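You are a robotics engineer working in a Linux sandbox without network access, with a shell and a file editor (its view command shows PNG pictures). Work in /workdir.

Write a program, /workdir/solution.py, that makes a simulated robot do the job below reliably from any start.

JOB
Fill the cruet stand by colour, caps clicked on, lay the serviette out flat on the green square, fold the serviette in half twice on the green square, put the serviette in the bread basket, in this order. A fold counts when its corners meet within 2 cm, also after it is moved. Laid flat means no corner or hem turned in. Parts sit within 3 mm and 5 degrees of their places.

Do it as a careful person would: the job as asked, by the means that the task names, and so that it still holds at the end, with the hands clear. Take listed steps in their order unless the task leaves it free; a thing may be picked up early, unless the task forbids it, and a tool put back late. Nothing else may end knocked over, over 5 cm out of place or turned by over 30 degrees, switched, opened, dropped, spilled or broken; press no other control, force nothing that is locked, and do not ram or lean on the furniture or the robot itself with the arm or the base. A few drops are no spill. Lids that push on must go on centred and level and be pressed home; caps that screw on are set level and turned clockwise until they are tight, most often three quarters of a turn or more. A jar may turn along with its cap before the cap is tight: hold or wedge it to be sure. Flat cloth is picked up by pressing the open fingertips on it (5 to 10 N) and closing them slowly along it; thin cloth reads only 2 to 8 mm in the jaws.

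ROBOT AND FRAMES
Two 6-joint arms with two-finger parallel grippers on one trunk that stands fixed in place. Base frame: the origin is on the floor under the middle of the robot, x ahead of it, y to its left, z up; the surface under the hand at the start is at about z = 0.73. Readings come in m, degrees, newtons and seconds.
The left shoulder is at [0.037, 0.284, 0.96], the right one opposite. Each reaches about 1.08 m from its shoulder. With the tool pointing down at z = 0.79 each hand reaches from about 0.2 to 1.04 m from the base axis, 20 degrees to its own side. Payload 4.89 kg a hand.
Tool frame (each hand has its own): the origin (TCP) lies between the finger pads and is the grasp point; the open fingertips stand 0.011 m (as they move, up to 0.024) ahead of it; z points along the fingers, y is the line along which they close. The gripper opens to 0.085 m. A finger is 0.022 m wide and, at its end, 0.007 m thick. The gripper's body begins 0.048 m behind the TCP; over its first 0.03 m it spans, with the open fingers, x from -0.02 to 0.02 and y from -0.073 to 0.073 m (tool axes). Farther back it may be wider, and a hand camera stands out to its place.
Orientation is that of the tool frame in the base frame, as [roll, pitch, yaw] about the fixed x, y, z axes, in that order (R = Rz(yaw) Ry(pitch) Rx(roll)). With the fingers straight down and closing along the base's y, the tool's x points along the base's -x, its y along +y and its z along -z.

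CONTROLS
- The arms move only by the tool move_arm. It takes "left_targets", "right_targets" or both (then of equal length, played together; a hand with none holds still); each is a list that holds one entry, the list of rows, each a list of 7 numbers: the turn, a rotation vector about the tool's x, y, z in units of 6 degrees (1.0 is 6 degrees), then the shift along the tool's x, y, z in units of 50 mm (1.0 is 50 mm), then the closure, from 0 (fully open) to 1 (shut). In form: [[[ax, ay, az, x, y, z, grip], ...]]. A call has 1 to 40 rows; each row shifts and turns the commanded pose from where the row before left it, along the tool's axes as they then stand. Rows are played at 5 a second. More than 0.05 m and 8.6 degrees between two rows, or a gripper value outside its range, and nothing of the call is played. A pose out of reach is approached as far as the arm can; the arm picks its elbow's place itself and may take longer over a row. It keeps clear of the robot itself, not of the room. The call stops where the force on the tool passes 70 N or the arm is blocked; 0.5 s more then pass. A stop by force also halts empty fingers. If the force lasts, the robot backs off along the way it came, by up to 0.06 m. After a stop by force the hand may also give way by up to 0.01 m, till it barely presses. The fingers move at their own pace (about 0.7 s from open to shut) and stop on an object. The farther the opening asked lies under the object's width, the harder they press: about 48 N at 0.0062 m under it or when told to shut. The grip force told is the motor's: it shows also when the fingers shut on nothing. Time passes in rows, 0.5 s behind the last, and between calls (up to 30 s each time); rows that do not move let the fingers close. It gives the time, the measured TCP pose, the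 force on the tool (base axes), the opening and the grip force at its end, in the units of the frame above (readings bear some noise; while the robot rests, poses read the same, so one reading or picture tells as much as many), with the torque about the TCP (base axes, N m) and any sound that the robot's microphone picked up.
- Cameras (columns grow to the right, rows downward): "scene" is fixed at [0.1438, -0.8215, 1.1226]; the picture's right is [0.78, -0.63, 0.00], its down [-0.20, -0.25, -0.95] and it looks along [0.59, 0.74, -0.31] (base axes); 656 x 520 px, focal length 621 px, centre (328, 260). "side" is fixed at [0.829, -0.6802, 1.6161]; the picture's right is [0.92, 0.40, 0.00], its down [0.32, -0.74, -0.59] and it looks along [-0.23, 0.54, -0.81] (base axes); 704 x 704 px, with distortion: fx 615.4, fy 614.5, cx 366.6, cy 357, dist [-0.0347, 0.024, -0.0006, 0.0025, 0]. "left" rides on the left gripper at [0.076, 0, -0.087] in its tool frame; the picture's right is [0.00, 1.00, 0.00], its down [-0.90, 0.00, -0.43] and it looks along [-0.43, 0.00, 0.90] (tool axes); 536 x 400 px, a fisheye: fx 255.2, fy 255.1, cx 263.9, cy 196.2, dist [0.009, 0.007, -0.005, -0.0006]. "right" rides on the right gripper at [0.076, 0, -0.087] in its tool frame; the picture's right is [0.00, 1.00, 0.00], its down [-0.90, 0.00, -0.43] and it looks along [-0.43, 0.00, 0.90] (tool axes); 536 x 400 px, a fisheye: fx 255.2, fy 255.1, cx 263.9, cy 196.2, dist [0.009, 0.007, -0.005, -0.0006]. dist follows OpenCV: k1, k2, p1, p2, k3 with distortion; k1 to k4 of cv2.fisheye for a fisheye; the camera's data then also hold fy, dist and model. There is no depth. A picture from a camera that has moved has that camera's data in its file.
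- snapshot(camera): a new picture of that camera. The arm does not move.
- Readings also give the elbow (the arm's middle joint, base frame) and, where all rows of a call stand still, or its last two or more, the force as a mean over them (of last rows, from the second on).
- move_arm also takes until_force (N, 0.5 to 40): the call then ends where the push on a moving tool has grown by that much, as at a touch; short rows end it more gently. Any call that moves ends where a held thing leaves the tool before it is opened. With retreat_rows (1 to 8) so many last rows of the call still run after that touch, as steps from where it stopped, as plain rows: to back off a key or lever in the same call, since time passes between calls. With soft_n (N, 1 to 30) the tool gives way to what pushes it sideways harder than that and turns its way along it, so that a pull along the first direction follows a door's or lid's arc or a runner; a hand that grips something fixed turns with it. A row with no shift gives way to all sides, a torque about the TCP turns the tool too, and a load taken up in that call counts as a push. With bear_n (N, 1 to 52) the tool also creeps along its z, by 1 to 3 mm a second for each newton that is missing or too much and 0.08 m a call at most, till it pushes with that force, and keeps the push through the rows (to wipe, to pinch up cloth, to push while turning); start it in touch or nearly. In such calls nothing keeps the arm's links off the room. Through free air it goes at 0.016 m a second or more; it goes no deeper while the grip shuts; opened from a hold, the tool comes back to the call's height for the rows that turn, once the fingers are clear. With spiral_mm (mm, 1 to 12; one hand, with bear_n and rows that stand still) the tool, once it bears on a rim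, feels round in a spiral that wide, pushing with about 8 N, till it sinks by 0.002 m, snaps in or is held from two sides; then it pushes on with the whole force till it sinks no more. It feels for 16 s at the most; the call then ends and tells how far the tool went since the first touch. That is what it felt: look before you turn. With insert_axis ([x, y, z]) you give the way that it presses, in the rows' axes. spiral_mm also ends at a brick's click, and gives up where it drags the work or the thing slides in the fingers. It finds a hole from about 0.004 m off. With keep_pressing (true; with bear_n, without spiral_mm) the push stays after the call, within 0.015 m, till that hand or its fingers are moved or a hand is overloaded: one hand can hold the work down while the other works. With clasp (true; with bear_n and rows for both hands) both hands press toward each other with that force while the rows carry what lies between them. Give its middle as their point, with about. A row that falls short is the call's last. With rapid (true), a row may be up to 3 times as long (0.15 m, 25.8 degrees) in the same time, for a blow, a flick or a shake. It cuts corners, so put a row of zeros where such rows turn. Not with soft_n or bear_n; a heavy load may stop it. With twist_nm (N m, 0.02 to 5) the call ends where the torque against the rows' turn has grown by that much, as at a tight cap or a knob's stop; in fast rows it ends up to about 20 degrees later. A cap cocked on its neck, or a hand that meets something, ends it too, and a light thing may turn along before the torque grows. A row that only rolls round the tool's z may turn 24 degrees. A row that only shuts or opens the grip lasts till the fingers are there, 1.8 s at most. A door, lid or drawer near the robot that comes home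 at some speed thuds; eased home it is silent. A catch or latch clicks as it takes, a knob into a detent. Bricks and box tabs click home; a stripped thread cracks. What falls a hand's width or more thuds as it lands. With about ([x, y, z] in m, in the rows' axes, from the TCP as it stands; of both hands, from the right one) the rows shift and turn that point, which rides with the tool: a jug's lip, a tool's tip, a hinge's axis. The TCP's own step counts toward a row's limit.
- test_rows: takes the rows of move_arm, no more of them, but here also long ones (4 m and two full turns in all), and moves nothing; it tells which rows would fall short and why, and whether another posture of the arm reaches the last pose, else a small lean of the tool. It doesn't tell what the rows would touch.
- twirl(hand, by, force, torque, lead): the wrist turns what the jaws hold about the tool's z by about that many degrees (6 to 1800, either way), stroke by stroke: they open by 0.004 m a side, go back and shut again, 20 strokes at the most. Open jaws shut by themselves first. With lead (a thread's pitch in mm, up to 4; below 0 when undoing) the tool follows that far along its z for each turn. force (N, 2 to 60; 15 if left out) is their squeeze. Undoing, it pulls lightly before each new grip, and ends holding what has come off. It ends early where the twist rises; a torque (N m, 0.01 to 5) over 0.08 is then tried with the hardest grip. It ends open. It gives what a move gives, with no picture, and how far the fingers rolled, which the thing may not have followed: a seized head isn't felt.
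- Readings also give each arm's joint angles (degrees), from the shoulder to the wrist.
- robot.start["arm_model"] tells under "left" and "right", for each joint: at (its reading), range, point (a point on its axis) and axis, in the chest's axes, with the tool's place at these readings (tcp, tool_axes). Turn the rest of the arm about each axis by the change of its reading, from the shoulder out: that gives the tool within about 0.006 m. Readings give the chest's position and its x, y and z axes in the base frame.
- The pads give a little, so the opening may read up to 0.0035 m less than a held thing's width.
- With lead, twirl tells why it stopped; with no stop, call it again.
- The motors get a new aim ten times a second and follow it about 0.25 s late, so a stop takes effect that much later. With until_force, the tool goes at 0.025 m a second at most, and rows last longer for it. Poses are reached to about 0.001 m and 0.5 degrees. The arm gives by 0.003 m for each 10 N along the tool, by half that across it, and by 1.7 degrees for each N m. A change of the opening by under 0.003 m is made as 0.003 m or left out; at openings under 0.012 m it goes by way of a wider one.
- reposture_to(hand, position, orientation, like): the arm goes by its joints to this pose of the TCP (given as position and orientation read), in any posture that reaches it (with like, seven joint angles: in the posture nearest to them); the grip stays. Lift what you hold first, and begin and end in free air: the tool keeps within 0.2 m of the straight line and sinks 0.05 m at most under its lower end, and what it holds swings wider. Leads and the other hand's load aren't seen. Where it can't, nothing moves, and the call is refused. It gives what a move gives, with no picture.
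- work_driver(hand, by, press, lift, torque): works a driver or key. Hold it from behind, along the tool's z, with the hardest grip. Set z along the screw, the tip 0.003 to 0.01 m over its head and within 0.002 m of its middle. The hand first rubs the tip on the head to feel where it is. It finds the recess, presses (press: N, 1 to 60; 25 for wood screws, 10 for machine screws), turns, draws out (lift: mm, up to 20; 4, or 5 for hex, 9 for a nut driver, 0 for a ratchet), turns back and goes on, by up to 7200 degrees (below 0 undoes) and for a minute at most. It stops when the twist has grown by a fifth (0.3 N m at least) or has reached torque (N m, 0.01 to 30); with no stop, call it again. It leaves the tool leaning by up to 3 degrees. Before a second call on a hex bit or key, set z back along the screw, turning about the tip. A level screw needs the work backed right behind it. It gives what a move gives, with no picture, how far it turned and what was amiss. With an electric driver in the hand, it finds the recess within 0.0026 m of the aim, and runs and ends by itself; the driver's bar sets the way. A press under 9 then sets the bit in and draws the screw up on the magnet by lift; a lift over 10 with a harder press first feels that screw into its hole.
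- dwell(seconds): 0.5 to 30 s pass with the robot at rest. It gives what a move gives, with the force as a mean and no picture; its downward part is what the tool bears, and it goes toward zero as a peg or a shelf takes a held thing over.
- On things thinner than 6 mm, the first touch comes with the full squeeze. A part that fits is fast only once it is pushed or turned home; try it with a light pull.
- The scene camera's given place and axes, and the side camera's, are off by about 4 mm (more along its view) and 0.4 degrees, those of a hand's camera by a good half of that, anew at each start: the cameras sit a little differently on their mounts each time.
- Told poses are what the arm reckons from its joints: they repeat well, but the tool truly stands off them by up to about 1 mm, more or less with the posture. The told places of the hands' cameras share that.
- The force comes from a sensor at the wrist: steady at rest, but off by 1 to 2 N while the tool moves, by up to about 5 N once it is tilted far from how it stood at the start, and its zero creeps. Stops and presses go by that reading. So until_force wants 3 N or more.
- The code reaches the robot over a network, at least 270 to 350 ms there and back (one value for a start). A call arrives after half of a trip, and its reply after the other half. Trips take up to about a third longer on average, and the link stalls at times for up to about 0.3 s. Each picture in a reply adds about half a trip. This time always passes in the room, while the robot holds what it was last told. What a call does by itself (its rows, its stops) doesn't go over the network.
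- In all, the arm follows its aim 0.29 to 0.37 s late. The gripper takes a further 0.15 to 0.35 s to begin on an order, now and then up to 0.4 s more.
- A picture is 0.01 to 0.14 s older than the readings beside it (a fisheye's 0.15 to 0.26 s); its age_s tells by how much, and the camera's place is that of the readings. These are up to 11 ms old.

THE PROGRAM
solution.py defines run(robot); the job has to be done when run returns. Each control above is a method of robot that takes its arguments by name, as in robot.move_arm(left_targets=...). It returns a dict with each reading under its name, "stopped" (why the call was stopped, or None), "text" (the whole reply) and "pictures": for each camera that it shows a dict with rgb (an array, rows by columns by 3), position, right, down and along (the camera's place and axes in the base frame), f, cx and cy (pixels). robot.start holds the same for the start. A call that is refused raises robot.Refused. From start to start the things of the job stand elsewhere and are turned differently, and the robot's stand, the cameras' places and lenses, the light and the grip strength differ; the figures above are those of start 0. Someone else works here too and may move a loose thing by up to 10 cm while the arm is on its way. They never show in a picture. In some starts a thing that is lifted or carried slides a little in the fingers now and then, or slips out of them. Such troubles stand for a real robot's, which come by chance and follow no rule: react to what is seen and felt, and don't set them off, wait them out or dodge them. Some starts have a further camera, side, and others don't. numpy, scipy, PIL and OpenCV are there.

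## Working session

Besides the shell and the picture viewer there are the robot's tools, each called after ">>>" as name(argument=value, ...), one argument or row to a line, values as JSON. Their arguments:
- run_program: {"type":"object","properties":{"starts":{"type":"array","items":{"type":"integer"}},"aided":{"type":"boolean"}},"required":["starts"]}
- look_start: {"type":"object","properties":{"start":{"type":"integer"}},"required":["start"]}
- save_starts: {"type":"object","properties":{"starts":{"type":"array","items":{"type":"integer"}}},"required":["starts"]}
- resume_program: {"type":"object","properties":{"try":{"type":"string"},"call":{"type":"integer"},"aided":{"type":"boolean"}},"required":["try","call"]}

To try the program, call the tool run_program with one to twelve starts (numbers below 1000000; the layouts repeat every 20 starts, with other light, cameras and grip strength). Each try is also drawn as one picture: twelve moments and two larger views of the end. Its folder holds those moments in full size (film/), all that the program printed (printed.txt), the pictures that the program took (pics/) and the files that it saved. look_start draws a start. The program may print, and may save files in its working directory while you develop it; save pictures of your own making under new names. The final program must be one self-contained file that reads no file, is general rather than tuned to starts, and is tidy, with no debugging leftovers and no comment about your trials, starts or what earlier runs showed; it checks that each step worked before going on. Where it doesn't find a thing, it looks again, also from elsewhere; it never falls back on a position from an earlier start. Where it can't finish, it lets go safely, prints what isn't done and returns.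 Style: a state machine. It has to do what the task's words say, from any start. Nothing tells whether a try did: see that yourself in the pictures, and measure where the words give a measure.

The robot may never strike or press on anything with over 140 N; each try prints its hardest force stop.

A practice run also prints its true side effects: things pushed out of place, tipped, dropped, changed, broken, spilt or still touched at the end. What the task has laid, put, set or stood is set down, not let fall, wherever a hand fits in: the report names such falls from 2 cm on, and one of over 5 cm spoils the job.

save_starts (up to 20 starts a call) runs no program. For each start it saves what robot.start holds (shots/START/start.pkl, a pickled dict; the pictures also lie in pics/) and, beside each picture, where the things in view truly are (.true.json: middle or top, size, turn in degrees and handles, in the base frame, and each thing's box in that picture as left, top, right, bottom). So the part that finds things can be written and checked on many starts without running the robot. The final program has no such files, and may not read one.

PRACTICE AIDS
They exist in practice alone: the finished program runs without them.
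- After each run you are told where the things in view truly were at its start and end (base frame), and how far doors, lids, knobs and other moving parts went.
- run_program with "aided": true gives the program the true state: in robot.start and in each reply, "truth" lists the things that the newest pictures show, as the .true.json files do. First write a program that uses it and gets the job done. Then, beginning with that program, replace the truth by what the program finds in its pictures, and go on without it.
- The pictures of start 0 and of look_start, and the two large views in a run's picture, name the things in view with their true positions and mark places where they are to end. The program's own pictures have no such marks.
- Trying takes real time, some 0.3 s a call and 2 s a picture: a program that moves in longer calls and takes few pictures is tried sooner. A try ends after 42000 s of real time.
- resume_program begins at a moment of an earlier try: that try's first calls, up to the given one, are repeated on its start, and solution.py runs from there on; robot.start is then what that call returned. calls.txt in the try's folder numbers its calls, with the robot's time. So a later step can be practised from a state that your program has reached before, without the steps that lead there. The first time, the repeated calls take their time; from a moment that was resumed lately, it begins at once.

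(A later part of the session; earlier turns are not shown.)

>>> run_program(
  starts=[241,240,220,222,224,225,227,228,229,230,233,236],
  aided=true,
)

```text
start 241: the program ran to its end; ended at 392 s after 163 calls; force stops 0; side effects: none; picture: runs/055_start241/film.png
truly, at the start (base frame, m): cruet stand middle [0.681, -0.388, 0.742], turned -97.0 degrees; oil cruet middle [0.595, -0.475, 0.78], turned -90.0 degrees; vinegar cruet middle [0.588, -0.243, 0.78], turned -90.0 degrees; salt cruet middle [0.552, -0.298, 0.757], turned -91.0 degrees; pepper cruet middle [0.595, -0.4, 0.757], turned -90.0 degrees; oil cap middle [0.534, -0.352, 0.739], turned 7.0 degrees; vinegar cap middle [0.521, -0.442, 0.739], turned 92.0 degrees; salt cap middle [0.537, -0.5, 0.739], turned 41.0 degrees; pepper cap middle [0.515, -0.108, 0.739], turned -87.0 degrees; serviette middle [0.671, -0.053, 0.746], its own corners [[0.674, 0.008, 0.73], [0.61, -0.048, 0.731], [0.665, -0.182, 0.731], [0.75, -0.067, 0.731]], 31% lying open; green square top [0.7, 0.3, 0.73], turned -90.0 degrees; basket top [0.853, -0.37, 0.734], turned -90.0 degrees
truly, at the end (base frame, m): cruet stand middle [0.681, -0.388, 0.742], turned -97.0 degrees; oil cruet middle [0.595, -0.475, 0.78], turned -90.0 degrees; vinegar cruet middle [0.588, -0.243, 0.78], turned -90.0 degrees; salt cruet middle [0.552, -0.298, 0.757], turned -91.0 degrees; pepper cruet middle [0.595, -0.4, 0.757], turned -90.0 degrees; oil cap middle [0.534, -0.352, 0.739], turned 7.0 degrees; vinegar cap middle [0.521, -0.442, 0.739], turned 92.0 degrees; salt cap middle [0.537, -0.5, 0.739], turned 41.0 degrees; pepper cap middle [0.515, -0.108, 0.739], turned -87.0 degrees; serviette middle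 [0.688, 0.221, 0.732], its own corners [[0.601, 0.099, 0.734], [0.834, 0.083, 0.738], [0.83, 0.358, 0.741], [0.553, 0.364, 0.731]], 91% lying open; green square top [0.7, 0.3, 0.73], turned -90.0 degrees; basket top [0.853, -0.37, 0.734], turned -90.0 degrees
HtL!ttG!tG!tLL OK  391 2760

start 240: the program ran to its end; ended at 440 s after 190 calls; force stops 0; side effects: none; picture: runs/055_start240/film.png
truly, at the start (base frame, m): cruet stand middle [0.687, -0.315, 0.742], turned -85.0 degrees; oil cruet middle [0.572, -0.446, 0.78], turned 171.0 degrees; vinegar cruet middle [0.581, -0.212, 0.78], turned -50.0 degrees; salt cruet middle [0.6, -0.296, 0.757], turned -78.0 degrees; pepper cruet middle [0.602, -0.362, 0.757], turned -83.0 degrees; oil cap middle [0.52, -0.246, 0.739], turned -112.0 degrees; vinegar cap middle [0.54, -0.332, 0.739], turned -131.0 degrees; salt cap middle [0.514, -0.39, 0.739], turned 83.0 degrees; pepper cap middle [0.551, -0.1, 0.739], turned 47.0 degrees; serviette middle [0.697, 0.045, 0.748], its own corners [[0.68, 0.114, 0.731], [0.627, 0.055, 0.731], [0.745, -0.075, 0.731], [0.783, 0.071, 0.731]], 28% lying open; green square top [0.7, 0.35, 0.73], turned -90.0 degrees; basket top [0.853, -0.32, 0.734], turned -90.0 degrees; bread basket middle [0.853, -0.32, 0.75], turned -90.0 degrees
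truly, at the end (base frame, m): cruet stand middle [0.687, -0.315, 0.742], turned -85.0 degrees; oil cruet middle [0.572, -0.446, 0.78], turned 171.0 degrees; vinegar cruet middle [0.581, -0.212, 0.78], turned -50.0 degrees; salt cruet middle [0.6, -0.296, 0.757], turned -78.0 degrees; pepper cruet middle [0.602, -0.362, 0.757], turned -83.0 degrees; oil cap middle [0.52, -0.246, 0.739], turned -112.0 degrees; vinegar cap middle [0.54, -0.332, 0.739], turned -131.0 degrees; salt cap middle [0.514, -0.39, 0.739], turned 83.0 degrees; pepper cap middle [0.551, -0.1, 0.739], turned 47.0 degrees; serviette middle [0.724, 0.296, 0.739], its own corners [[0.792, 0.214, 0.731], [0.87, 0.302, 0.731], [0.667, 0.301, 0.733], [0.562, 0.249, 0.736]], 43% lying open; green square top [0.7, 0.35, 0.73], turned -90.0 degrees; basket top [0.853, -0.32, 0.734], turned -90.0 degrees
Httttt OK KttGL OK HttL 440 3141

start 220: the program ran to its end; ended at 444 s after 184 calls; force stops 0; side effects: none; picture: runs/055_start220/film.png
truly, at the start (base frame, m): cruet stand middle [0.687, -0.315, 0.742], turned -85.0 degrees; oil cruet middle [0.572, -0.446, 0.78], turned 171.0 degrees; vinegar cruet middle [0.581, -0.212, 0.78], turned -50.0 degrees; salt cruet middle [0.6, -0.296, 0.757], turned -78.0 degrees; pepper cruet middle [0.602, -0.362, 0.757], turned -83.0 degrees; oil cap middle [0.52, -0.246, 0.739], turned -112.0 degrees; vinegar cap middle [0.54, -0.332, 0.739], turned -131.0 degrees; salt cap middle [0.514, -0.39, 0.739], turned 83.0 degrees; pepper cap middle [0.551, -0.1, 0.739], turned 47.0 degrees; serviette middle [0.697, 0.045, 0.748], its own corners [[0.68, 0.114, 0.731], [0.627, 0.055, 0.731], [0.745, -0.075, 0.731], [0.783, 0.071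, 0.731]], 28% lying open; green square top [0.7, 0.35, 0.73], turned -90.0 degrees; basket top [0.853, -0.32, 0.734], turned -90.0 degrees; bread basket middle [0.853, -0.32, 0.75], turned -90.0 degrees
truly, at the end (base frame, m): cruet stand middle [0.687, -0.315, 0.742], turned -85.0 degrees; oil cruet middle [0.572, -0.446, 0.78], turned 171.0 degrees; vinegar cruet middle [0.581, -0.212, 0.78], turned -50.0 degrees; salt cruet middle [0.6, -0.296, 0.757], turned -78.0 degrees; pepper cruet middle [0.602, -0.362, 0.757], turned -83.0 degrees; oil cap middle [0.52, -0.246, 0.739], turned -112.0 degrees; vinegar cap middle [0.54, -0.332, 0.739], turned -131.0 degrees; salt cap middle [0.514, -0.39, 0.739], turned 83.0 degrees; pepper cap middle [0.551, -0.1, 0.739], turned 47.0 degrees; serviette middle [0.685, 0.225, 0.731], its own corners [[0.829, 0.072, 0.731], [0.831, 0.365, 0.742], [0.546, 0.379, 0.731], [0.534, 0.086, 0.731]], 98% lying open; green square top [0.7, 0.35, 0.73], turned -90.0 degrees; basket top [0.853, -0.32, 0.734], turned -90.0 degrees
HtttL!L OK KtttttGL OK  443 2993

start 222: the program ran to its end; ended at 444 s after 191 calls; force stops 0; side effects: none; picture: runs/055_start222/film.png
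truly, at the start (base frame, m): cruet stand middle [0.695, -0.538, 0.742], turned -92.0 degrees; oil cruet middle [0.563, -0.619, 0.78], turned 42.0 degrees; vinegar cruet middle [0.61, -0.413, 0.78], turned -91.0 degrees; salt cruet middle [0.603, -0.481, 0.757], turned -111.0 degrees; pepper cruet middle [0.555, -0.543, 0.757], turned 14.0 degrees; oil cap middle [0.612, -0.537, 0.739], turned -120.0 degrees; vinegar cap middle [0.542, -0.388, 0.739], turned -100.0 degrees; salt cap middle [0.499, -0.615, 0.739], turned -14.0 degrees; pepper cap middle [0.516, -0.312, 0.739], turned 167.0 degrees; serviette middle [0.698, -0.195, 0.746], its own corners [[0.699, -0.14, 0.733], [0.633, -0.184, 0.731], [0.689, -0.316, 0.731], [0.784, -0.161, 0.731]], 32% lying open; green square top [0.7, 0.15, 0.73], turned -90.0 degrees; basket top [0.853, -0.52, 0.734], turned -90.0 degrees
truly, at the end (base frame, m): cruet stand middle [0.695, -0.538, 0.742], turned -92.0 degrees; oil cruet middle [0.563, -0.619, 0.78], turned 42.0 degrees; vinegar cruet middle [0.61, -0.413, 0.78], turned -91.0 degrees; salt cruet middle [0.603, -0.481, 0.757], turned -111.0 degrees; pepper cruet middle [0.555, -0.543, 0.757], turned 14.0 degrees; oil cap middle [0.612, -0.537, 0.739], turned -120.0 degrees; vinegar cap middle [0.542, -0.388, 0.739], turned -100.0 degrees; salt cap middle [0.499, -0.615, 0.739], turned -14.0 degrees; pepper cap middle [0.516, -0.312, 0.739], turned 167.0 degrees; serviette middle [0.774, 0.158, 0.738], its own corners [[0.801, 0.001, 0.731], [0.824, 0.226, 0.731], [0.789, 0.256, 0.731], [0.626, 0.061, 0.731]], 48% lying open; green square top [0.7, 0.15, 0.73], turned -90.0 degrees; basket top [0.853, -0.52, 0.734], turned -90.0 degrees; peg middle [1.14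, 0.25, 0.738], turned -6.0 degrees; peg middle [1.145, 0.195, 0.738], turned 5.0 degrees; peg tin middle [1.16, 0.34, 0.75], turned -90.0 degrees
HttL OK KtttttGtt OK Htt 444 3020

start 224: the program ran to its end; ended at 424 s after 176 calls; force stops 1, the hardest at 87 N; side effects: cr serviette is still touched; picture: runs/055_start224/film.png
truly, at the start (base frame, m): cruet stand middle [0.59, -0.396, 0.742], turned 84.0 degrees; oil cruet middle [0.478, -0.477, 0.78], turned -74.0 degrees; vinegar cruet middle [0.465, -0.205, 0.78], turned -88.0 degrees; salt cruet middle [0.505, -0.348, 0.757], turned -90.0 degrees; pepper cruet middle [0.461, -0.405, 0.757], turned -81.0 degrees; oil cap middle [0.492, -0.282, 0.739], turned -63.0 degrees; vinegar cap middle [0.416, -0.305, 0.739], turned 122.0 degrees; salt cap middle [0.414, -0.464, 0.739], turned -101.0 degrees; pepper cap middle [0.448, -0.147, 0.739], turned 120.0 degrees; serviette middle [0.513, -0.049, 0.746], its own corners [[0.515, 0.013, 0.73], [0.445, -0.024, 0.731], [0.518, -0.181, 0.731], [0.615, -0.102, 0.731]], 30% lying open; green square top [0.6, 0.3, 0.73], turned -90.0 degrees; basket top [0.753, -0.37, 0.734], turned -90.0 degrees; bread basket middle [0.753, -0.37, 0.75], turned -90.0 degrees; teal t-shirt middle [0.982, 0.022, 0.752], its own corners (two of the hem, then the upper outer ends) [[1.024, 0.002, 0.731], [0.989, 0.036, 0.752], [1.066, -0.045, 0.733], [1.014, 0.096, 0.731]], the middle of its top edge [0.882, -0.056, 0.734], 24% lying open
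truly, at the end (base frame, m): cruet stand middle [0.59, -0.396, 0.742], turned 84.0 degrees; oil cruet middle [0.478, -0.477, 0.78], turned -74.0 degrees; vinegar cruet middle [0.465, -0.205, 0.78], turned -88.0 degrees; salt cruet middle [0.505, -0.348, 0.757], turned -90.0 degrees; pepper cruet middle [0.461, -0.405, 0.757], turned -81.0 degrees; oil cap middle [0.492, -0.282, 0.739], turned -63.0 degrees; vinegar cap middle [0.416, -0.305, 0.739], turned 122.0 degrees; salt cap middle [0.414, -0.464, 0.739], turned -101.0 degrees; pepper cap middle [0.448, -0.147, 0.739], turned 120.0 degrees; serviette middle [0.561, 0.279, 0.735], its own corners [[0.731, 0.379, 0.74], [0.64, 0.133, 0.731], [0.452, 0.181, 0.731], [0.472, 0.44, 0.774]], 90% lying open; green square top [0.6, 0.3, 0.73], turned -90.0 degrees; basket top [0.753, -0.37, 0.734], turned -90.0 degrees
HtL!L!GtL OK KttttG 424 3185

start 225: the program ran to its end; ended at 408 s after 171 calls; force stops 0; side effects: none; picture: runs/055_start225/film.png
truly, at the start (base frame, m): cruet stand middle [0.704, -0.418, 0.742], turned 90.0 degrees; oil cruet middle [0.601, -0.533, 0.78], turned -145.0 degrees; vinegar cruet middle [0.518, -0.257, 0.78], turned -96.0 degrees; salt cruet middle [0.612, -0.398, 0.757], turned -97.0 degrees; pepper cruet middle [0.622, -0.463, 0.757], turned -69.0 degrees; oil cap middle [0.493, -0.369, 0.739], turned -6.0 degrees; vinegar cap middle [0.553, -0.431, 0.739], turned 85.0 degrees; salt cap middle [0.51, -0.543, 0.739], turned 179.0 degrees; pepper cap middle [0.567, -0.322, 0.739], turned 170.0 degrees; serviette middle [0.655, -0.082, 0.746], its own corners [[0.639, -0.023, 0.731], [0.591, -0.089, 0.731], [0.684, -0.202, 0.731], [0.78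, -0.088, 0.731]], 31% lying open; green square top [0.7, 0.25, 0.73], turned -90.0 degrees; basket top [0.853, -0.42, 0.734], turned -90.0 degrees; bread basket middle [0.853, -0.42, 0.75], turned -90.0 degrees
truly, at the end (base frame, m): cruet stand middle [0.704, -0.418, 0.742], turned 90.0 degrees; oil cruet middle [0.601, -0.533, 0.78], turned -145.0 degrees; vinegar cruet middle [0.518, -0.257, 0.78], turned -96.0 degrees; salt cruet middle [0.612, -0.398, 0.757], turned -97.0 degrees; pepper cruet middle [0.622, -0.463, 0.757], turned -69.0 degrees; oil cap middle [0.493, -0.369, 0.739], turned -6.0 degrees; vinegar cap middle [0.553, -0.431, 0.739], turned 85.0 degrees; salt cap middle [0.51, -0.543, 0.739], turned 179.0 degrees; pepper cap middle [0.567, -0.322, 0.739], turned 170.0 degrees; serviette middle [0.702, 0.233, 0.735], its own corners [[0.586, 0.1, 0.731], [0.778, 0.109, 0.731], [0.866, 0.349, 0.737], [0.58, 0.38, 0.744]], 81% lying open; green square top [0.7, 0.25, 0.73], turned -90.0 degrees; basket top [0.853, -0.42, 0.734], turned -90.0 degrees
HtttGttLGtGG 408 3068

start 227: the program ran to its end; ended at 414 s after 174 calls; force stops 0; side effects: none; picture: runs/055_start227/film.png
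truly, at the start (base frame, m): cruet stand middle [0.699, -0.435, 0.742], turned -90.0 degrees; oil cruet middle [0.58, -0.533, 0.78], turned -82.0 degrees; vinegar cruet middle [0.6, -0.296, 0.78], turned -90.0 degrees; salt cruet middle [0.596, -0.36, 0.757], turned 22.0 degrees; pepper cruet middle [0.549, -0.432, 0.757], turned -109.0 degrees; oil cap middle [0.514, -0.29, 0.739], turned -108.0 degrees; vinegar cap middle [0.532, -0.374, 0.739], turned -35.0 degrees; salt cap middle [0.502, -0.526, 0.739], turned 5.0 degrees; pepper cap middle [0.532, -0.212, 0.739], turned -137.0 degrees; serviette middle [0.677, -0.117, 0.745], its own corners [[0.668, -0.062, 0.73], [0.601, -0.103, 0.731], [0.68, -0.248, 0.731], [0.766, -0.118, 0.731]], 33% lying open; green square top [0.7, 0.25, 0.73], turned -90.0 degrees; basket top [0.853, -0.42, 0.734], turned -90.0 degrees; bread basket middle [0.853, -0.42, 0.75], turned -90.0 degrees
truly, at the end (base frame, m): cruet stand middle [0.699, -0.435, 0.742], turned -90.0 degrees; oil cruet middle [0.58, -0.533, 0.78], turned -82.0 degrees; vinegar cruet middle [0.6, -0.296, 0.78], turned -90.0 degrees; salt cruet middle [0.596, -0.36, 0.757], turned 22.0 degrees; pepper cruet middle [0.549, -0.432, 0.757], turned -109.0 degrees; oil cap middle [0.514, -0.29, 0.739], turned -108.0 degrees; vinegar cap middle [0.532, -0.374, 0.739], turned -35.0 degrees; salt cap middle [0.502, -0.526, 0.739], turned 5.0 degrees; pepper cap middle [0.532, -0.212, 0.739], turned -137.0 degrees; serviette middle [0.707, 0.235, 0.732], its own corners [[0.581, 0.081, 0.731], [0.865, 0.109, 0.731], [0.836, 0.398, 0.735], [0.558, 0.355, 0.731]], 96% lying open; green square top [0.7, 0.25, 0.73], turned -90.0 degrees; basket top [0.853,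 -0.42, 0.734], turned -90.0 degrees
HtttttGL OK KtGL OK  413 2912

start 228: the program ran to its end; ended at 437 s after 185 calls; force stops 0; side effects: none; picture: runs/055_start228/film.png
truly, at the start (base frame, m): cruet stand middle [0.601, -0.344, 0.742], turned -89.0 degrees; oil cruet middle [0.52, -0.473, 0.78], turned -5.0 degrees; vinegar cruet middle [0.448, -0.131, 0.78], turned -106.0 degrees; salt cruet middle [0.507, -0.303, 0.757], turned -130.0 degrees; pepper cruet middle [0.511, -0.383, 0.757], turned -70.0 degrees; oil cap middle [0.446, -0.274, 0.739], turned -153.0 degrees; vinegar cap middle [0.456, -0.394, 0.739], turned 27.0 degrees; salt cap middle [0.45, -0.468, 0.739], turned 65.0 degrees; pepper cap middle [0.462, -0.213, 0.739], turned 8.0 degrees; serviette middle [0.583, -0.019, 0.747], its own corners [[0.57, 0.045, 0.731], [0.509, -0.019, 0.731], [0.59, -0.156, 0.731], [0.668, 0.002, 0.731]], 30% lying open; green square top [0.6, 0.3, 0.73], turned -90.0 degrees; basket top [0.753, -0.37, 0.734], turned -90.0 degrees; bread basket middle [0.753, -0.37, 0.75], turned -90.0 degrees
truly, at the end (base frame, m): cruet stand middle [0.601, -0.344, 0.742], turned -89.0 degrees; oil cruet middle [0.52, -0.473, 0.78], turned -5.0 degrees; vinegar cruet middle [0.448, -0.131, 0.78], turned -106.0 degrees; salt cruet middle [0.507, -0.303, 0.757], turned -130.0 degrees; pepper cruet middle [0.511, -0.383, 0.757], turned -70.0 degrees; oil cap middle [0.446, -0.274, 0.739], turned -153.0 degrees; vinegar cap middle [0.456, -0.394, 0.739], turned 27.0 degrees; salt cap middle [0.45, -0.468, 0.739], turned 65.0 degrees; pepper cap middle [0.462, -0.213, 0.739], turned 8.0 degrees; serviette middle [0.583, 0.34, 0.734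], its own corners [[0.492, 0.242, 0.731], [0.703, 0.231, 0.731], [0.709, 0.399, 0.731], [0.453, 0.479, 0.74]], 82% lying open; green square top [0.6, 0.3, 0.73], turned -90.0 degrees; basket top [0.753, -0.37, 0.734], turned -90.0 degrees; teal t-shirt middle [0.982, 0.022, 0.752], its own corners (two of the hem, then the upper outer ends) [[1.024, 0.002, 0.731], [0.989, 0.036, 0.752], [1.066, -0.045, 0.733], [1.014, 0.096, 0.731]], the middle of its top edge [0.882, -0.056, 0.734], 24% lying open; peg middle [1.04, 0.4, 0.738], turned -6.0 degrees; peg middle [1.045, 0.345, 0.738], turned 5.0 degrees; peg tin middle [1.06, 0.49, 0.75], turned -90.0 degrees
HtttttGttG OK KttttG 437 3261

start 229: the program ran to its end; ended at 422 s after 176 calls; force stops 0; side effects: none; picture: runs/055_start229/film.png
truly, at the start (base frame, m): cruet stand middle [0.641, -0.483, 0.742], turned -86.0 degrees; oil cruet middle [0.525, -0.561, 0.78], turned 3.0 degrees; vinegar cruet middle [0.475, -0.365, 0.78], turned -98.0 degrees; salt cruet middle [0.538, -0.411, 0.757], turned -69.0 degrees; pepper cruet middle [0.519, -0.501, 0.757], turned 1.0 degrees; oil cap middle [0.471, -0.433, 0.739], turned 88.0 degrees; vinegar cap middle [0.454, -0.481, 0.739], turned 148.0 degrees; salt cap middle [0.443, -0.551, 0.739], turned 54.0 degrees; pepper cap middle [0.503, -0.189, 0.739], turned 16.0 degrees; serviette middle [0.629, -0.142, 0.746], its own corners [[0.628, -0.068, 0.731], [0.547, -0.124, 0.731], [0.613, -0.278, 0.731], [0.719, -0.163, 0.731]], 35% lying open; green square top [0.65, 0.2, 0.73], turned -90.0 degrees; basket top [0.803, -0.47, 0.734], turned -90.0 degrees; bread basket middle [0.803, -0.47, 0.75], turned -90.0 degrees
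truly, at the end (base frame, m): cruet stand middle [0.641, -0.483, 0.742], turned -86.0 degrees; oil cruet middle [0.525, -0.561, 0.78], turned 3.0 degrees; vinegar cruet middle [0.475, -0.365, 0.78], turned -98.0 degrees; salt cruet middle [0.538, -0.411, 0.757], turned -69.0 degrees; pepper cruet middle [0.519, -0.501, 0.757], turned 1.0 degrees; oil cap middle [0.471, -0.433, 0.739], turned 88.0 degrees; vinegar cap middle [0.454, -0.481, 0.739], turned 148.0 degrees; salt cap middle [0.443, -0.551, 0.739], turned 54.0 degrees; pepper cap middle [0.503, -0.189, 0.739], turned 16.0 degrees; serviette middle [0.649, 0.241, 0.739], its own corners [[0.535, 0.134, 0.731], [0.714, 0.131, 0.731], [0.807, 0.293, 0.731], [0.596, 0.289, 0.731]], 44% lying open; green square top [0.65, 0.2, 0.73], turned -90.0 degrees; basket top [0.803, -0.47, 0.734], turned -90.0 degrees
HttttGLop OK KttttG 422 3210

start 230: the program ran to its end; ended at 438 s after 185 calls; force stops 0; side effects: none; picture: runs/055_start230/film.png
truly, at the start (base frame, m): cruet stand middle [0.702, -0.417, 0.742], turned -90.0 degrees; oil cruet middle [0.612, -0.517, 0.78], turned 85.0 degrees; vinegar cruet middle [0.557, -0.21, 0.78], turned -101.0 degrees; salt cruet middle [0.605, -0.306, 0.757], turned -139.0 degrees; pepper cruet middle [0.634, -0.409, 0.757], turned -93.0 degrees; oil cap middle [0.575, -0.392, 0.739], turned 124.0 degrees; vinegar cap middle [0.568, -0.454, 0.739], turned -59.0 degrees; salt cap middle [0.493, -0.503, 0.739], turned -33.0 degrees; pepper cap middle [0.518, -0.327, 0.739], turned -32.0 degrees; serviette middle [0.666, -0.072, 0.746], its own corners [[0.638, 0.02, 0.731], [0.585, -0.064, 0.733], [0.69, -0.204, 0.731], [0.784,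 -0.048, 0.731]], 35% lying open; green square top [0.7, 0.25, 0.73], turned -90.0 degrees; basket top [0.852, -0.43, 0.734], turned -90.0 degrees; bread basket middle [0.852, -0.43, 0.75], turned -90.0 degrees
truly, at the end (base frame, m): cruet stand middle [0.702, -0.417, 0.742], turned -90.0 degrees; oil cruet middle [0.612, -0.517, 0.78], turned 85.0 degrees; vinegar cruet middle [0.557, -0.21, 0.78], turned -101.0 degrees; salt cruet middle [0.605, -0.306, 0.757], turned -139.0 degrees; pepper cruet middle [0.634, -0.409, 0.757], turned -93.0 degrees; oil cap middle [0.575, -0.392, 0.739], turned 124.0 degrees; vinegar cap middle [0.568, -0.454, 0.739], turned -59.0 degrees; salt cap middle [0.493, -0.503, 0.739], turned -33.0 degrees; pepper cap middle [0.518, -0.327, 0.739], turned -32.0 degrees; serviette middle [0.709, 0.269, 0.737], its own corners [[0.856, 0.18, 0.738], [0.855, 0.287, 0.731], [0.615, 0.286, 0.731], [0.594, 0.138, 0.733]], 59% lying open; green square top [0.7, 0.25, 0.73], turned -90.0 degrees; basket top [0.852, -0.43, 0.734], turned -90.0 degrees; peg middle [1.145, 0.295, 0.738], turned 5.0 degrees; teal t-shirt middle [1.082, -0.028, 0.752], its own corners (two of the hem, then the upper outer ends) [[1.124, -0.048, 0.731], [1.089, -0.014, 0.752], [1.166, -0.095, 0.733], [1.114, 0.046, 0.731]], the middle of its top edge [0.982, -0.106, 0.734], 24% lying open; peg middle [1.14, 0.35, 0.738], turned -6.0 degrees; peg tin middle [1.16, 0.44, 0.75], turned -90.0 degrees
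HttttGtL OK KtttGL! 438 3111

start 233: the program ran to its end; ended at 487 s after 216 calls; force stops 0; side effects: none; picture: runs/055_start233/film.png
truly, at the start (base frame, m): cruet stand middle [0.695, -0.385, 0.742], turned -89.0 degrees; oil cruet middle [0.604, -0.479, 0.78], turned 44.0 degrees; vinegar cruet middle [0.528, -0.258, 0.78], turned 100.0 degrees; salt cruet middle [0.599, -0.286, 0.757], turned -91.0 degrees; pepper cruet middle [0.603, -0.396, 0.757], turned -20.0 degrees; oil cap middle [0.535, -0.315, 0.739], turned -97.0 degrees; vinegar cap middle [0.54, -0.371, 0.739], turned -33.0 degrees; salt cap middle [0.535, -0.507, 0.739], turned -108.0 degrees; pepper cap middle [0.539, -0.146, 0.739], turned 163.0 degrees; serviette middle [0.657, -0.065, 0.747], its own corners [[0.675, 0.005, 0.731], [0.586, -0.029, 0.731], [0.654, -0.189, 0.731], [0.753, -0.064, 0.731]], 31% lying open; green square top [0.7, 0.3, 0.73], turned -90.0 degrees; basket top [0.852, -0.261, 0.734], turned -91.0 degrees
truly, at the end (base frame, m): cruet stand middle [0.695, -0.385, 0.742], turned -89.0 degrees; oil cruet middle [0.604, -0.479, 0.78], turned 44.0 degrees; vinegar cruet middle [0.528, -0.258, 0.78], turned 100.0 degrees; salt cruet middle [0.599, -0.286, 0.757], turned -91.0 degrees; pepper cruet middle [0.603, -0.396, 0.757], turned -20.0 degrees; oil cap middle [0.535, -0.315, 0.739], turned -97.0 degrees; vinegar cap middle [0.54, -0.371, 0.739], turned -33.0 degrees; salt cap middle [0.535, -0.507, 0.739], turned -108.0 degrees; pepper cap middle [0.539, -0.146, 0.739], turned 163.0 degrees; serviette middle [0.692, 0.253, 0.735], its own corners [[0.552, 0.106, 0.731], [0.724, 0.2, 0.731], [0.839, 0.396, 0.731], [0.72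, 0.263, 0.731]], 55% lying open; green square top [0.7, 0.3, 0.73], turned -90.0 degrees; basket top [0.852, -0.261, 0.734], turned -91.0 degrees; peg middle [1.14, 0.4, 0.738], turned -6.0 degrees; peg middle [1.145, 0.345, 0.738], turned 5.0 degrees
HtttttG!ttGL OK KtttttG! 487 3181

start 236: the program ran to its end; ended at 455 s after 202 calls; force stops 0; side effects: none; picture: runs/055_start236/film.png
truly, at the start (base frame, m): cruet stand middle [0.571, -0.478, 0.742], turned -90.0 degrees; oil cruet middle [0.493, -0.563, 0.78], turned -84.0 degrees; vinegar cruet middle [0.469, -0.367, 0.78], turned -82.0 degrees; salt cruet middle [0.483, -0.442, 0.757], turned -125.0 degrees; pepper cruet middle [0.495, -0.5, 0.757], turned -90.0 degrees; oil cap middle [0.418, -0.423, 0.739], turned 116.0 degrees; vinegar cap middle [0.424, -0.519, 0.739], turned 0.0 degrees; salt cap middle [0.41, -0.621, 0.739], turned -110.0 degrees; pepper cap middle [0.419, -0.293, 0.739], turned -129.0 degrees; serviette middle [0.564, -0.155, 0.746], its own corners [[0.568, -0.09, 0.731], [0.493, -0.134, 0.731], [0.558, -0.286, 0.731], [0.648, -0.158, 0.731]], 31% lying open; green square top [0.6, 0.2, 0.73], turned -90.0 degrees; basket top [0.738, -0.437, 0.734], turned -96.0 degrees
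truly, at the end (base frame, m): cruet stand middle [0.571, -0.478, 0.742], turned -90.0 degrees; oil cruet middle [0.493, -0.563, 0.78], turned -84.0 degrees; vinegar cruet middle [0.469, -0.367, 0.78], turned -82.0 degrees; salt cruet middle [0.483, -0.442, 0.757], turned -125.0 degrees; pepper cruet middle [0.495, -0.5, 0.757], turned -90.0 degrees; oil cap middle [0.418, -0.423, 0.739], turned 116.0 degrees; vinegar cap middle [0.424, -0.519, 0.739], turned 0.0 degrees; salt cap middle [0.41, -0.621, 0.739], turned -110.0 degrees; pepper cap middle [0.419, -0.293, 0.739], turned -129.0 degrees; serviette middle [0.591, 0.051, 0.734], its own corners [[0.449, -0.103, 0.732], [0.524, 0.086, 0.73], [0.78, 0.153, 0.738], [0.538, 0.165, 0.731]], 59% lying open; green square top [0.6, 0.2, 0.73], turned -90.0 degrees; basket top [0.738, -0.437, 0.734], turned -96.0 degrees; bread basket middle [0.738, -0.437, 0.75], turned -96.0 degrees
HttGL OK KttL!ttttGtt 455 3056
```

```bash
cd /workdir/runs/055_start224; tail -32 log.txt | cut -c1-330; cat ../../dev/spy.py
```

```text
GUESS 0 stale 0 teases 3
DO tease call 154
#155 t2618 c370.4 mv   L[0.5874, 0.2664, 0.7839] F[0.5, -0.4, 0.1] w0.0 stops so far: 1, the hardest at 87 N
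#156 t2630 c372.0 mv   L[0.5879, 0.2661, 0.7576] F[0.5, 0.3, 1.7] w0.0 stops so far: 1, the hardest at 87 N
#157 t2652 c373.8 mv {'bear_n': 6}  L[0.5881, 0.2659, 0.7564] F[0.1, 0.1, 5.7] w0.0 stops so far: 1, the hardest at 87 N
#158 t2694 c377.3 mv {'bear_n': 6}  L[0.7567, 0.4333, 0.7564] F[-0.9, -1.2, 4.1] w0.0 stops so far: 1, the hardest at 87 N
#159 t2709 c378.7 mv   L[0.7568, 0.4337, 0.7938] F[0.3, -0.5, -0.7] w0.0 stops so far: 1, the hardest at 87 N
#160 t2719 c381.9 mv   L[0.7324, 0.2957, 1.0742] F[0.3, -0.1, 0.2] w0.0853 stops so far: 1, the hardest at 87 N
#161 t2722 c381.9 snapshot {'camera': 'left'} 
LOOK 14 tease A0.0615 1 0 open False flat False f2 False f4 False box [0.209 0.307] -4 -0.032 0.017 pic 161
TRUE 0.69 0.753 [[763,441,731],[739,186,731],[617,293,731],[610,496,739]] sides [163, 256, 162, 203] diags 208 336
#162 t2732 c385.3 mv   L[0.7446, 0.4725, 1.0746] F[0.3, 0.0, 0.1] w0.0853 stops so far: 1, the hardest at 87 N
#163 t2735 c385.3 snapshot {'camera': 'left'} 
GUESS 1 stale 1 teases 4
#164 t2739 c385.3 test_rows   every row is in reach
  D PAIR (np.float64(0.8), [0.599, 0.505]) (np.float64(0.94), [0.577, 0.229]) 1
LIFT guess [(3, 23), (2, 43)]
DO lift_and_lay call 164
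#165 t2754 c391.4 mv   L[0.6212, 0.477, 0.7815] F[0.5, -0.1, 0.5] w0.0397 R[0.6053, 0.2523, 0.7834] F[1.5, 0.3, 1.0] w0.042 stops so far: 1, the hardest at 87 N
#166 t2775 c393.7 mv   L[0.6208, 0.4763, 0.7565] F[0.2, 0.5, 0.4] w0.0397 R[0.604, 0.2524, 0.7562] F[0.7, 1.4, 0.7] w0.0372 stops so far: 1, the hardest at 87 N
#167 t2795 c395.5 mv {'bear_n': 9}  L[0.6213, 0.4765, 0.7537] F[-1.9, -0.6, 10.8] w0.0399 stops so far: 1, the hardest at 87 N
#168 t2841 c399.5 mv   L[0.6057, 0.4652, 0.7554] F[1.6, 1.4, 8.0] w0.0021 stops so far: 1, the hardest at 87 N
P left 0.0021
#169 t2864 c401.4 mv {'bear_n': 9}  R[0.6033, 0.2528, 0.7541] F[-0.8, -0.8, 9.5] w0.0407 stops so far: 1, the hardest at 87 N
#170 t2908 c404.6 mv   R[0.5922, 0.2669, 0.7565] F[2.7, -1.8, 9.3] w0.0021 stops so far: 1, the hardest at 87 N
P right 0.0021
#171 t2966 c409.2 mv   L[0.7625, 0.3947, 1.1102] F[-0.1, -0.1, -0.6] w0.0021 R[0.754, 0.1949, 1.1106] F[1.4, 1.2, 1.1] w0.0021 stops so far: 1, the hardest at 87 N
#172 t2991 c411.5 mv {'until_force': 3} stopped in row 7 (left hand): touch L[0.7635, 0.4153, 1.1082] F[0.6, -2.7, -0.3] w0.0021 R[0.7551, 0.1761, 1.1095] F[1.7, 4.1, 0.9] w0.0021 stops so far: 1, the hardest at 87 N
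#173 t3072 c416.3 mv   L[0.5085, 0.4161, 0.7569] F[0.1, -3.4, 1.4] w0.0021 R[0.5067, 0.184, 0.7598] F[1.4, 3.8, 0.3] w0.0021 stops so far: 1, the hardest at 87 N
#174 t3112 c418.2 mv {'bear_n': 4}  L[0.5076, 0.4165, 0.7557] F[-0.2, -3.7, 2.7] w0.0021 R[0.5064, 0.1839, 0.7555] F[1.9, 3.3, 5.8] w0.0021 stops so far: 1, the hardest at 87 N
#175 t3158 c421.1 mv   L[0.4916, 0.4344, 0.7517] F[0.6, -1.1, 0.6] w0.054 R[0.4892, 0.1664, 0.7515] F[2.8, 2.3, 3.7] w0.0548 stops so far: 1, the hardest at 87 N
#176 t3185 c423.6 mv   L[0.4911, 0.4339, 0.792] F[0.3, -0.1, -0.6] w0.0536 R[0.4896, 0.1658, 0.7892] F[1.1, 0.1, 0.3] w0.0544 stops so far: 1, the hardest at 87 N
import time
LOG=open('log.txt','w')
def log(*a): print(*a,file=LOG,flush=True)
def say(*a): print(*a,flush=True); log(*a)
class Spy:
    """Development wrapper: logs every call and keeps the newest truth."""
    def __init__(s,robot):
        s.r=robot; s.start=robot.start; s.Refused=robot.Refused; s.n=0; s.truth={}; s.note(robot.start); s.t0=time.time(); s.clock=robot.start['clock']
    def note(s,rep):
        for t in rep.get('truth') or []: s.truth[t['name']]=t
    def __getattr__(s,name):
        def f(**k):
            rep=getattr(s.r,name)(**k); s.last=rep; s.n+=1; s.note(rep); c=rep.get('clock',s.clock)
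            opts={a:b for a,b in k.items() if not a.endswith('_targets')}
            st=(rep.get('stopped') or '').replace('the force on the tool changed by as much as was asked; the commanded pose now lies on the row\'s line, as far along as the tool got','touch')
            log(f"#{s.n} t{time.time()-s.t0:.0f} c{c:.1f} {name if name!='move_arm' else 'mv'} {opts or ''} {st}",
              *[f"{h[0].upper()}{rep[h+'_position']} F{rep[h+'_ft_force']} w{rep[h+'_grip_width']}" for h in('left','right') if h+'_targets' in k and h+'_position' in rep],
              *[l for l in rep['text'].split('\n') if not l.startswith(('clock','left_','right_','left joints','right joints','chest','stopped','taken'))])
            s.clock=c
            return rep
        return f
```

```bash
cd /workdir; for d in runs/055_start*; do echo "== $d"; grep "LIFT\|PAIR\|LOOK\|DO set_down" $d/log.txt | awk '/LOOK/{for(i=1;i<=NF;i++) if($i ~ /^A0/) a=$i; if(p){print "   ->",a; p=0}} /PAIR/{pair=$0} /LIFT/{printf "%s %s %s", a, $0, substr(pair,index(pair,"PAIR")+4); p=1} /set_down/{printf " SLIP"}' | sed 's/np.float64//g' | cut -c1-170; done
```

```text
== runs/055_start220
A0.0649 LIFT hem [(2, 37), (1, 30)]  ((0.93), [0.879, 0.285]) ((0.8), [0.747, 0.011]) -1 SLIP   -> A0.0620
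A0.0620 LIFT hem [(2, 45), (1, 47)]  ((0.94), [0.884, 0.264]) ((0.83), [0.758, 0.023]) -1   -> A0.0855
A0.0430 LIFT guess [(2, 11), (1, 36)]  ((0.22), [0.861, 0.277]) ((0.79), [0.76, 0.142]) -1   -> A0.0542
A0.0542 LIFT hem [(1, 32), (0, 32)]  ((0.9), [0.842, 0.146]) ((0.92), [0.543, 0.141]) -1   -> A0.0863
== runs/055_start222
A0.0349 LIFT hem [(3, 35), (0, 11)]  ((0.9), [0.72, 0.323]) ((0.7), [0.601, 0.063]) 1   -> A0.0849
A0.0449 LIFT guess [(2, 71), (1, 14)]  ((0.28), [0.885, 0.071]) ((0.82), [0.808, -0.179]) -1   -> A0.0626
== runs/055_start224
A0.0325 LIFT hem [(2, 81), (2, 34)]  ((0.77), [0.435, 0.02]) ((0.92), [0.528, -0.024]) 1 SLIP   -> A0.0326
A0.0326 LIFT hem [(2, 78), (2, 41)]  ((0.8), [0.433, 0.022]) ((0.93), [0.524, -0.024]) 1 SLIP   -> A0.0323
A0.0323 LIFT guess [(0, 58), (2, 74)]  ((0.85), [0.488, 0.257]) ((0.78), [0.442, 0.012]) 1   -> A0.0389
A0.0471 LIFT hem [(0, 45), (1, 45)]  ((0.87), [0.54, 0.324]) ((0.92), [0.784, 0.16]) -1   -> A0.0813
A0.0615 LIFT guess [(3, 23), (2, 43)]  ((0.8), [0.599, 0.505]) ((0.94), [0.577, 0.229]) 1
== runs/055_start225
A0.0386 LIFT guess [(2, 32), (1, 80)]  ((0.93), [0.849, 0.203]) ((0.65), [0.661, 0.166]) -1   -> A0.0579
A0.0689 LIFT hem [(3, 24), (0, 38)]  ((0.85), [0.639, 0.418]) ((0.78), [0.545, 0.207]) 1   -> A0.0623
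A0.0623 LIFT guess [(3, 26), (0, 34)]  ((0.9), [0.569, 0.353]) ((0.82), [0.599, 0.112]) 1   -> A0.0657
A0.0682 LIFT guess [(3, 27), (0, 34)]  ((0.9), [0.584, 0.422]) ((0.86), [0.546, 0.172]) 1   -> A0.0682
A0.0682 LIFT guess [(3, 27), (0, 37)]  ((0.91), [0.572, 0.397]) ((0.89), [0.576, 0.136]) 1
== runs/055_start227
A0.0642 LIFT guess [(0, 21), (1, 33)]  ((0.79), [0.596, 0.026]) ((0.91), [0.798, -0.088]) 1   -> A0.0701
A0.0701 LIFT hem [(2, 34), (1, 35)]  ((0.93), [0.862, 0.17]) ((0.93), [0.567, 0.133]) -1   -> A0.0838
A0.0534 LIFT guess [(0, 33), (1, 38)]  ((0.74), [0.556, 0.001]) ((0.79), [0.73, -0.128]) 1   -> A0.0630
A0.0630 LIFT hem [(2, 36), (1, 36)]  ((0.9), [0.864, 0.157]) ((0.88), [0.574, 0.121]) -1   -> A0.0846
== runs/055_start228
A0.0349 LIFT guess [(0, 36), (1, 33)]  ((0.7), [0.644, 0.232]) ((0.74), [0.576, 0.038]) 1   -> A0.0634
A0.0678 LIFT guess [(3, 31), (2, 35)]  ((0.96), [0.786, 0.254]) ((0.92), [0.796, -0.029]) -1   -> A0.0850
A0.0551 LIFT guess [(2, 30), (1, 34)]  ((0.76), [0.777, 0.182]) ((0.83), [0.558, 0.139]) -1
== runs/055_start229
A0.0587 LIFT guess [(0, 28), (1, 34)]  ((0.64), [0.611, 0.079]) ((0.92), [0.663, -0.162]) 1   -> A0.0638
A0.0638 LIFT hem [(0, 24), (1, 34)]  ((0.91), [0.512, 0.314]) ((0.91), [0.52, 0.062]) 1   -> A0.0745
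A0.0345 LIFT guess [(3, 78), (0, 34)]  ((0.22), [0.546, 0.107]) (0.7, [0.675, 0.033]) 1
== runs/055_start230
A0.0532 LIFT guess [(0, 83), (1, 32)]  ((0.67), [0.609, 0.146]) ((0.94), [0.794, 0.078]) 1   -> A0.0495
A0.0596 LIFT hem [(1, 35), (2, 33)]  ((0.91), [0.599, 0.055]) ((0.93), [0.871, -0.057]) 1   -> A0.0808
A0.0680 LIFT guess [(2, 59), (3, 28)]  ((0.69), [0.564, 0.039]) ((0.87), [0.719, -0.09]) 1   -> A0.0524
A0.0524 LIFT hem [(0, 29), (3, 32)]  ((0.87), [0.866, 0.191]) ((0.93), [0.575, 0.149]) -1 SLIP
== runs/055_start233
A0.0517 LIFT guess [(2, 56), (1, 33)]  ((0.67), [0.855, 0.127]) ((0.9), [0.745, -0.038]) -1 SLIP   -> A0.0498
A0.0535 LIFT guess [(2, 54), (1, 41)]  ((0.68), [0.784, 0.073]) ((0.92), [0.597, -0.0]) -1   -> A0.0532
A0.0532 LIFT hem [(1, 40), (0, 39)]  ((0.86), [0.842, 0.134]) ((0.92), [0.549, 0.176]) -1   -> A0.0846
A0.0485 LIFT guess [(3, 88), (0, 70)]  ((0.3), [0.711, 0.385]) ((0.19), [0.622, 0.102]) 1 SLIP
== runs/055_start236
A0.0461 LIFT guess [(2, 34), (1, 42)]  ((0.88), [0.763, 0.127]) ((0.94), [0.517, -0.0]) -1   -> A0.0646
A0.0646 LIFT hem [(2, 34), (3, 32)]  ((0.93), [0.731, 0.345]) ((0.86), [0.44, 0.296]) 1   -> A0.0851
A0.0365 LIFT hem [(3, 78), (0, 33)]  ((0.76), [0.682, 0.167]) ((0.88), [0.721, 0.028]) -1 SLIP   -> A0.0372
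A0.0380 LIFT guess [(2, 26), (3, 40)]  ((0.71), [0.73, 0.367]) ((0.97), [0.674, 0.089]) -1   -> A0.0455
== runs/055_start240
A0.0540 LIFT guess [(2, 10), (1, 54)]  ((0.82), [0.872, 0.307]) ((0.72), [0.723, 0.157]) -1   -> A0.0675
A0.0675 LIFT hem [(2, 34), (3, 35)]  ((0.91), [0.834, 0.323]) ((0.91), [0.538, 0.311]) 1   -> A0.0874
A0.0363 LIFT hem [(2, 78), (2, 5)]  ((0.8), [0.638, 0.218]) ((0.88), [0.729, 0.134]) 1
== runs/055_start241
A0.0482 LIFT hem [(2, 42), (1, 33)]  ((0.85), [0.775, 0.093]) ((0.9), [0.596, -0.03]) -1 SLIP   -> A0.0527
A0.0584 LIFT guess [(2, 30), (1, 40)]  ((0.7), [0.89, 0.086]) ((0.83), [0.731, -0.045]) -1 SLIP   -> A0.0564
A0.0585 LIFT guess [(2, 19), (1, 50)]  ((0.7), [0.779, 0.172]) ((0.87), [0.607, 0.06]) -1 SLIP   -> A0.0569
A0.0614 LIFT hem [(0, 43), (1, 36)]  ((0.72), [0.627, 0.261]) ((0.86), [0.698, -0.012]) 1   -> A0.0661
A0.0661 LIFT hem [(2, 37), (1, 37)]  ((0.92), [0.836, 0.15]) ((0.79), [0.558, 0.081]) -1   -> A0.0799
```

```bash
cd /workdir/runs/055_start224; n=$(grep -n "87 N" log.txt | head -1 | cut -d: -f1); sed -n "$((n-14)),$((n+14))p" log.txt | cut -c1-420
```

```text
  D PAIR (np.float64(0.77), [0.435, 0.02]) (np.float64(0.92), [0.528, -0.024]) 1
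LIFT hem [(2, 81), (2, 34)]
DO lift_and_lay call 41
#42 t636 c105.5 mv   L[0.4587, 0.0322, 0.7859] F[0.5, 9.1, 4.1] w0.0397 R[0.5182, -0.0003, 0.7841] F[2.7, -7.1, -3.2] w0.0412
#43 t644 c107.0 mv   L[0.4587, 0.032, 0.7598] F[-0.1, 10.7, 4.1] w0.0397 R[0.5182, -0.0007, 0.7582] F[1.8, -8.9, -2.5] w0.0416
#44 t658 c108.8 mv {'bear_n': 9}  L[0.4595, 0.0324, 0.7577] F[-2.5, 8.9, 8.3] w0.0399
#45 t689 c112.0 mv   L[0.4646, 0.0137, 0.7618] F[-9.2, 18.2, 11.6] w0.0
P left 0.0
DO set_down call 45
#46 t700 c113.9 mv {'bear_n': 4}  L[0.4631, 0.0143, 0.7635] F[-6.8, 18.6, 7.8] w0.0
#47 t724 c116.8 mv   L[0.4632, 0.0232, 0.7558] F[-13.6, 42.6, 4.8] w0.0487
#48 t737 c118.5 mv   L[0.4627, 0.0171, 0.794] F[-10.9, 19.4, -2.8] w0.0512
#49 t745 c120.4 mv   L[0.4666, 0.0113, 0.83] F[-0.2, 0.2, 0.3] w0.0399
#50 t750 c121.6 mv   R[0.5194, 0.0003, 0.7838] F[7.2, -1.1, -18.1] w0.0399
#51 t756 c123.3 mv  stopped in row 4 (left hand): the force on the tool passed its limit at 87 N (the readings are from after the stop) (hand on the other arm); the commanded pose is now the measured one R[0.528, -0.0098, 0.853] F[9.2, 2.9, 4.5] w0.0403 stops so far: 1, the hardest at 87 N
#52 t766 c126.4 mv   L[0.576, 0.145, 1.0927] F[0.3, -0.1, -0.1] w0.0853 stops so far: 1, the hardest at 87 N
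#53 t769 c126.4 snapshot {'camera': 'left'} 
LOOK 4 set_dow A0.0326 2 1 open False flat False f2 False f4 False box [0.122 0.273] -11 -0.024 0.025 pic 53
TRUE 0.37 0.77 [[517,165,733],[571,24,732],[523,-23,731],[581,198,733]] sides [72, 151, 67, 228] diags 188 174
#54 t785 c131.1 mv   R[0.4703, -0.3747, 1.0625] F[0.0, 0.7, 0.0] w0.0407 stops so far: 1, the hardest at 87 N
#55 t790 c133.3 mv   L[0.5861, 0.2665, 1.0752] F[0.4, -0.1, 0.1] w0.0853 stops so far: 1, the hardest at 87 N
#56 t794 c133.3 snapshot {'camera': 'left'} 
#57 t798 c133.3 test_rows   every row is in reach
  D PAIR (np.float64(0.8), [0.433, 0.022]) (np.float64(0.93), [0.524, -0.024]) 1
LIFT hem [(2, 78), (2, 41)]
DO lift_and_lay call 57
#58 t808 c138.6 mv   L[0.4636, 0.0391, 0.7841] F[-1.5, 21.0, 3.9] w0.0384 R[0.5155, 0.002, 0.7834] F[4.0, -19.3, -3.3] w0.042 stops so far: 1, the hardest at 87 N
#59 t815 c140.0 mv   L[0.4634, 0.0392, 0.7581] F[-0.7, 23.1, 3.5] w0.038 R[0.5154, 0.0022, 0.7572] F[3.2, -21.2, -1.9] w0.042 stops so far: 1, the hardest at 87 N
#60 t839 c142.5 mv {'bear_n': 9}  L[0.4645, 0.0395, 0.7569] F[-3.7, 21.7, 10.5] w0.0384 stops so far: 1, the hardest at 87 N
```

```bash
cd /workdir; cat dev/looks.py; python dev/looks.py 055 0.36 10 224 225 233 241 230
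```

```text
import sys; sys.path.insert(0,'/workdir/dev')
from cam import *
run=sys.argv[1]; sc=float(sys.argv[2]); cols=int(sys.argv[3]); ss=sys.argv[4:]; rows=[]
for s in ss:
    ims=[cv2.resize(cv2.imread(f),None,fx=sc,fy=sc,interpolation=cv2.INTER_AREA) for f in sorted(glob.glob(f'runs/{run}_start{s}/look_*.png'))]
    for k,im in enumerate(ims): cv2.putText(im,s if k==0 else str(k+1),(2,16),0,0.6 if k==0 else 0.4,(255,255,0),2 if k==0 else 1)
    if ims: rows.append(grid(ims,cols))
cv2.imwrite('/tmp/a.png',np.vstack(rows))
```

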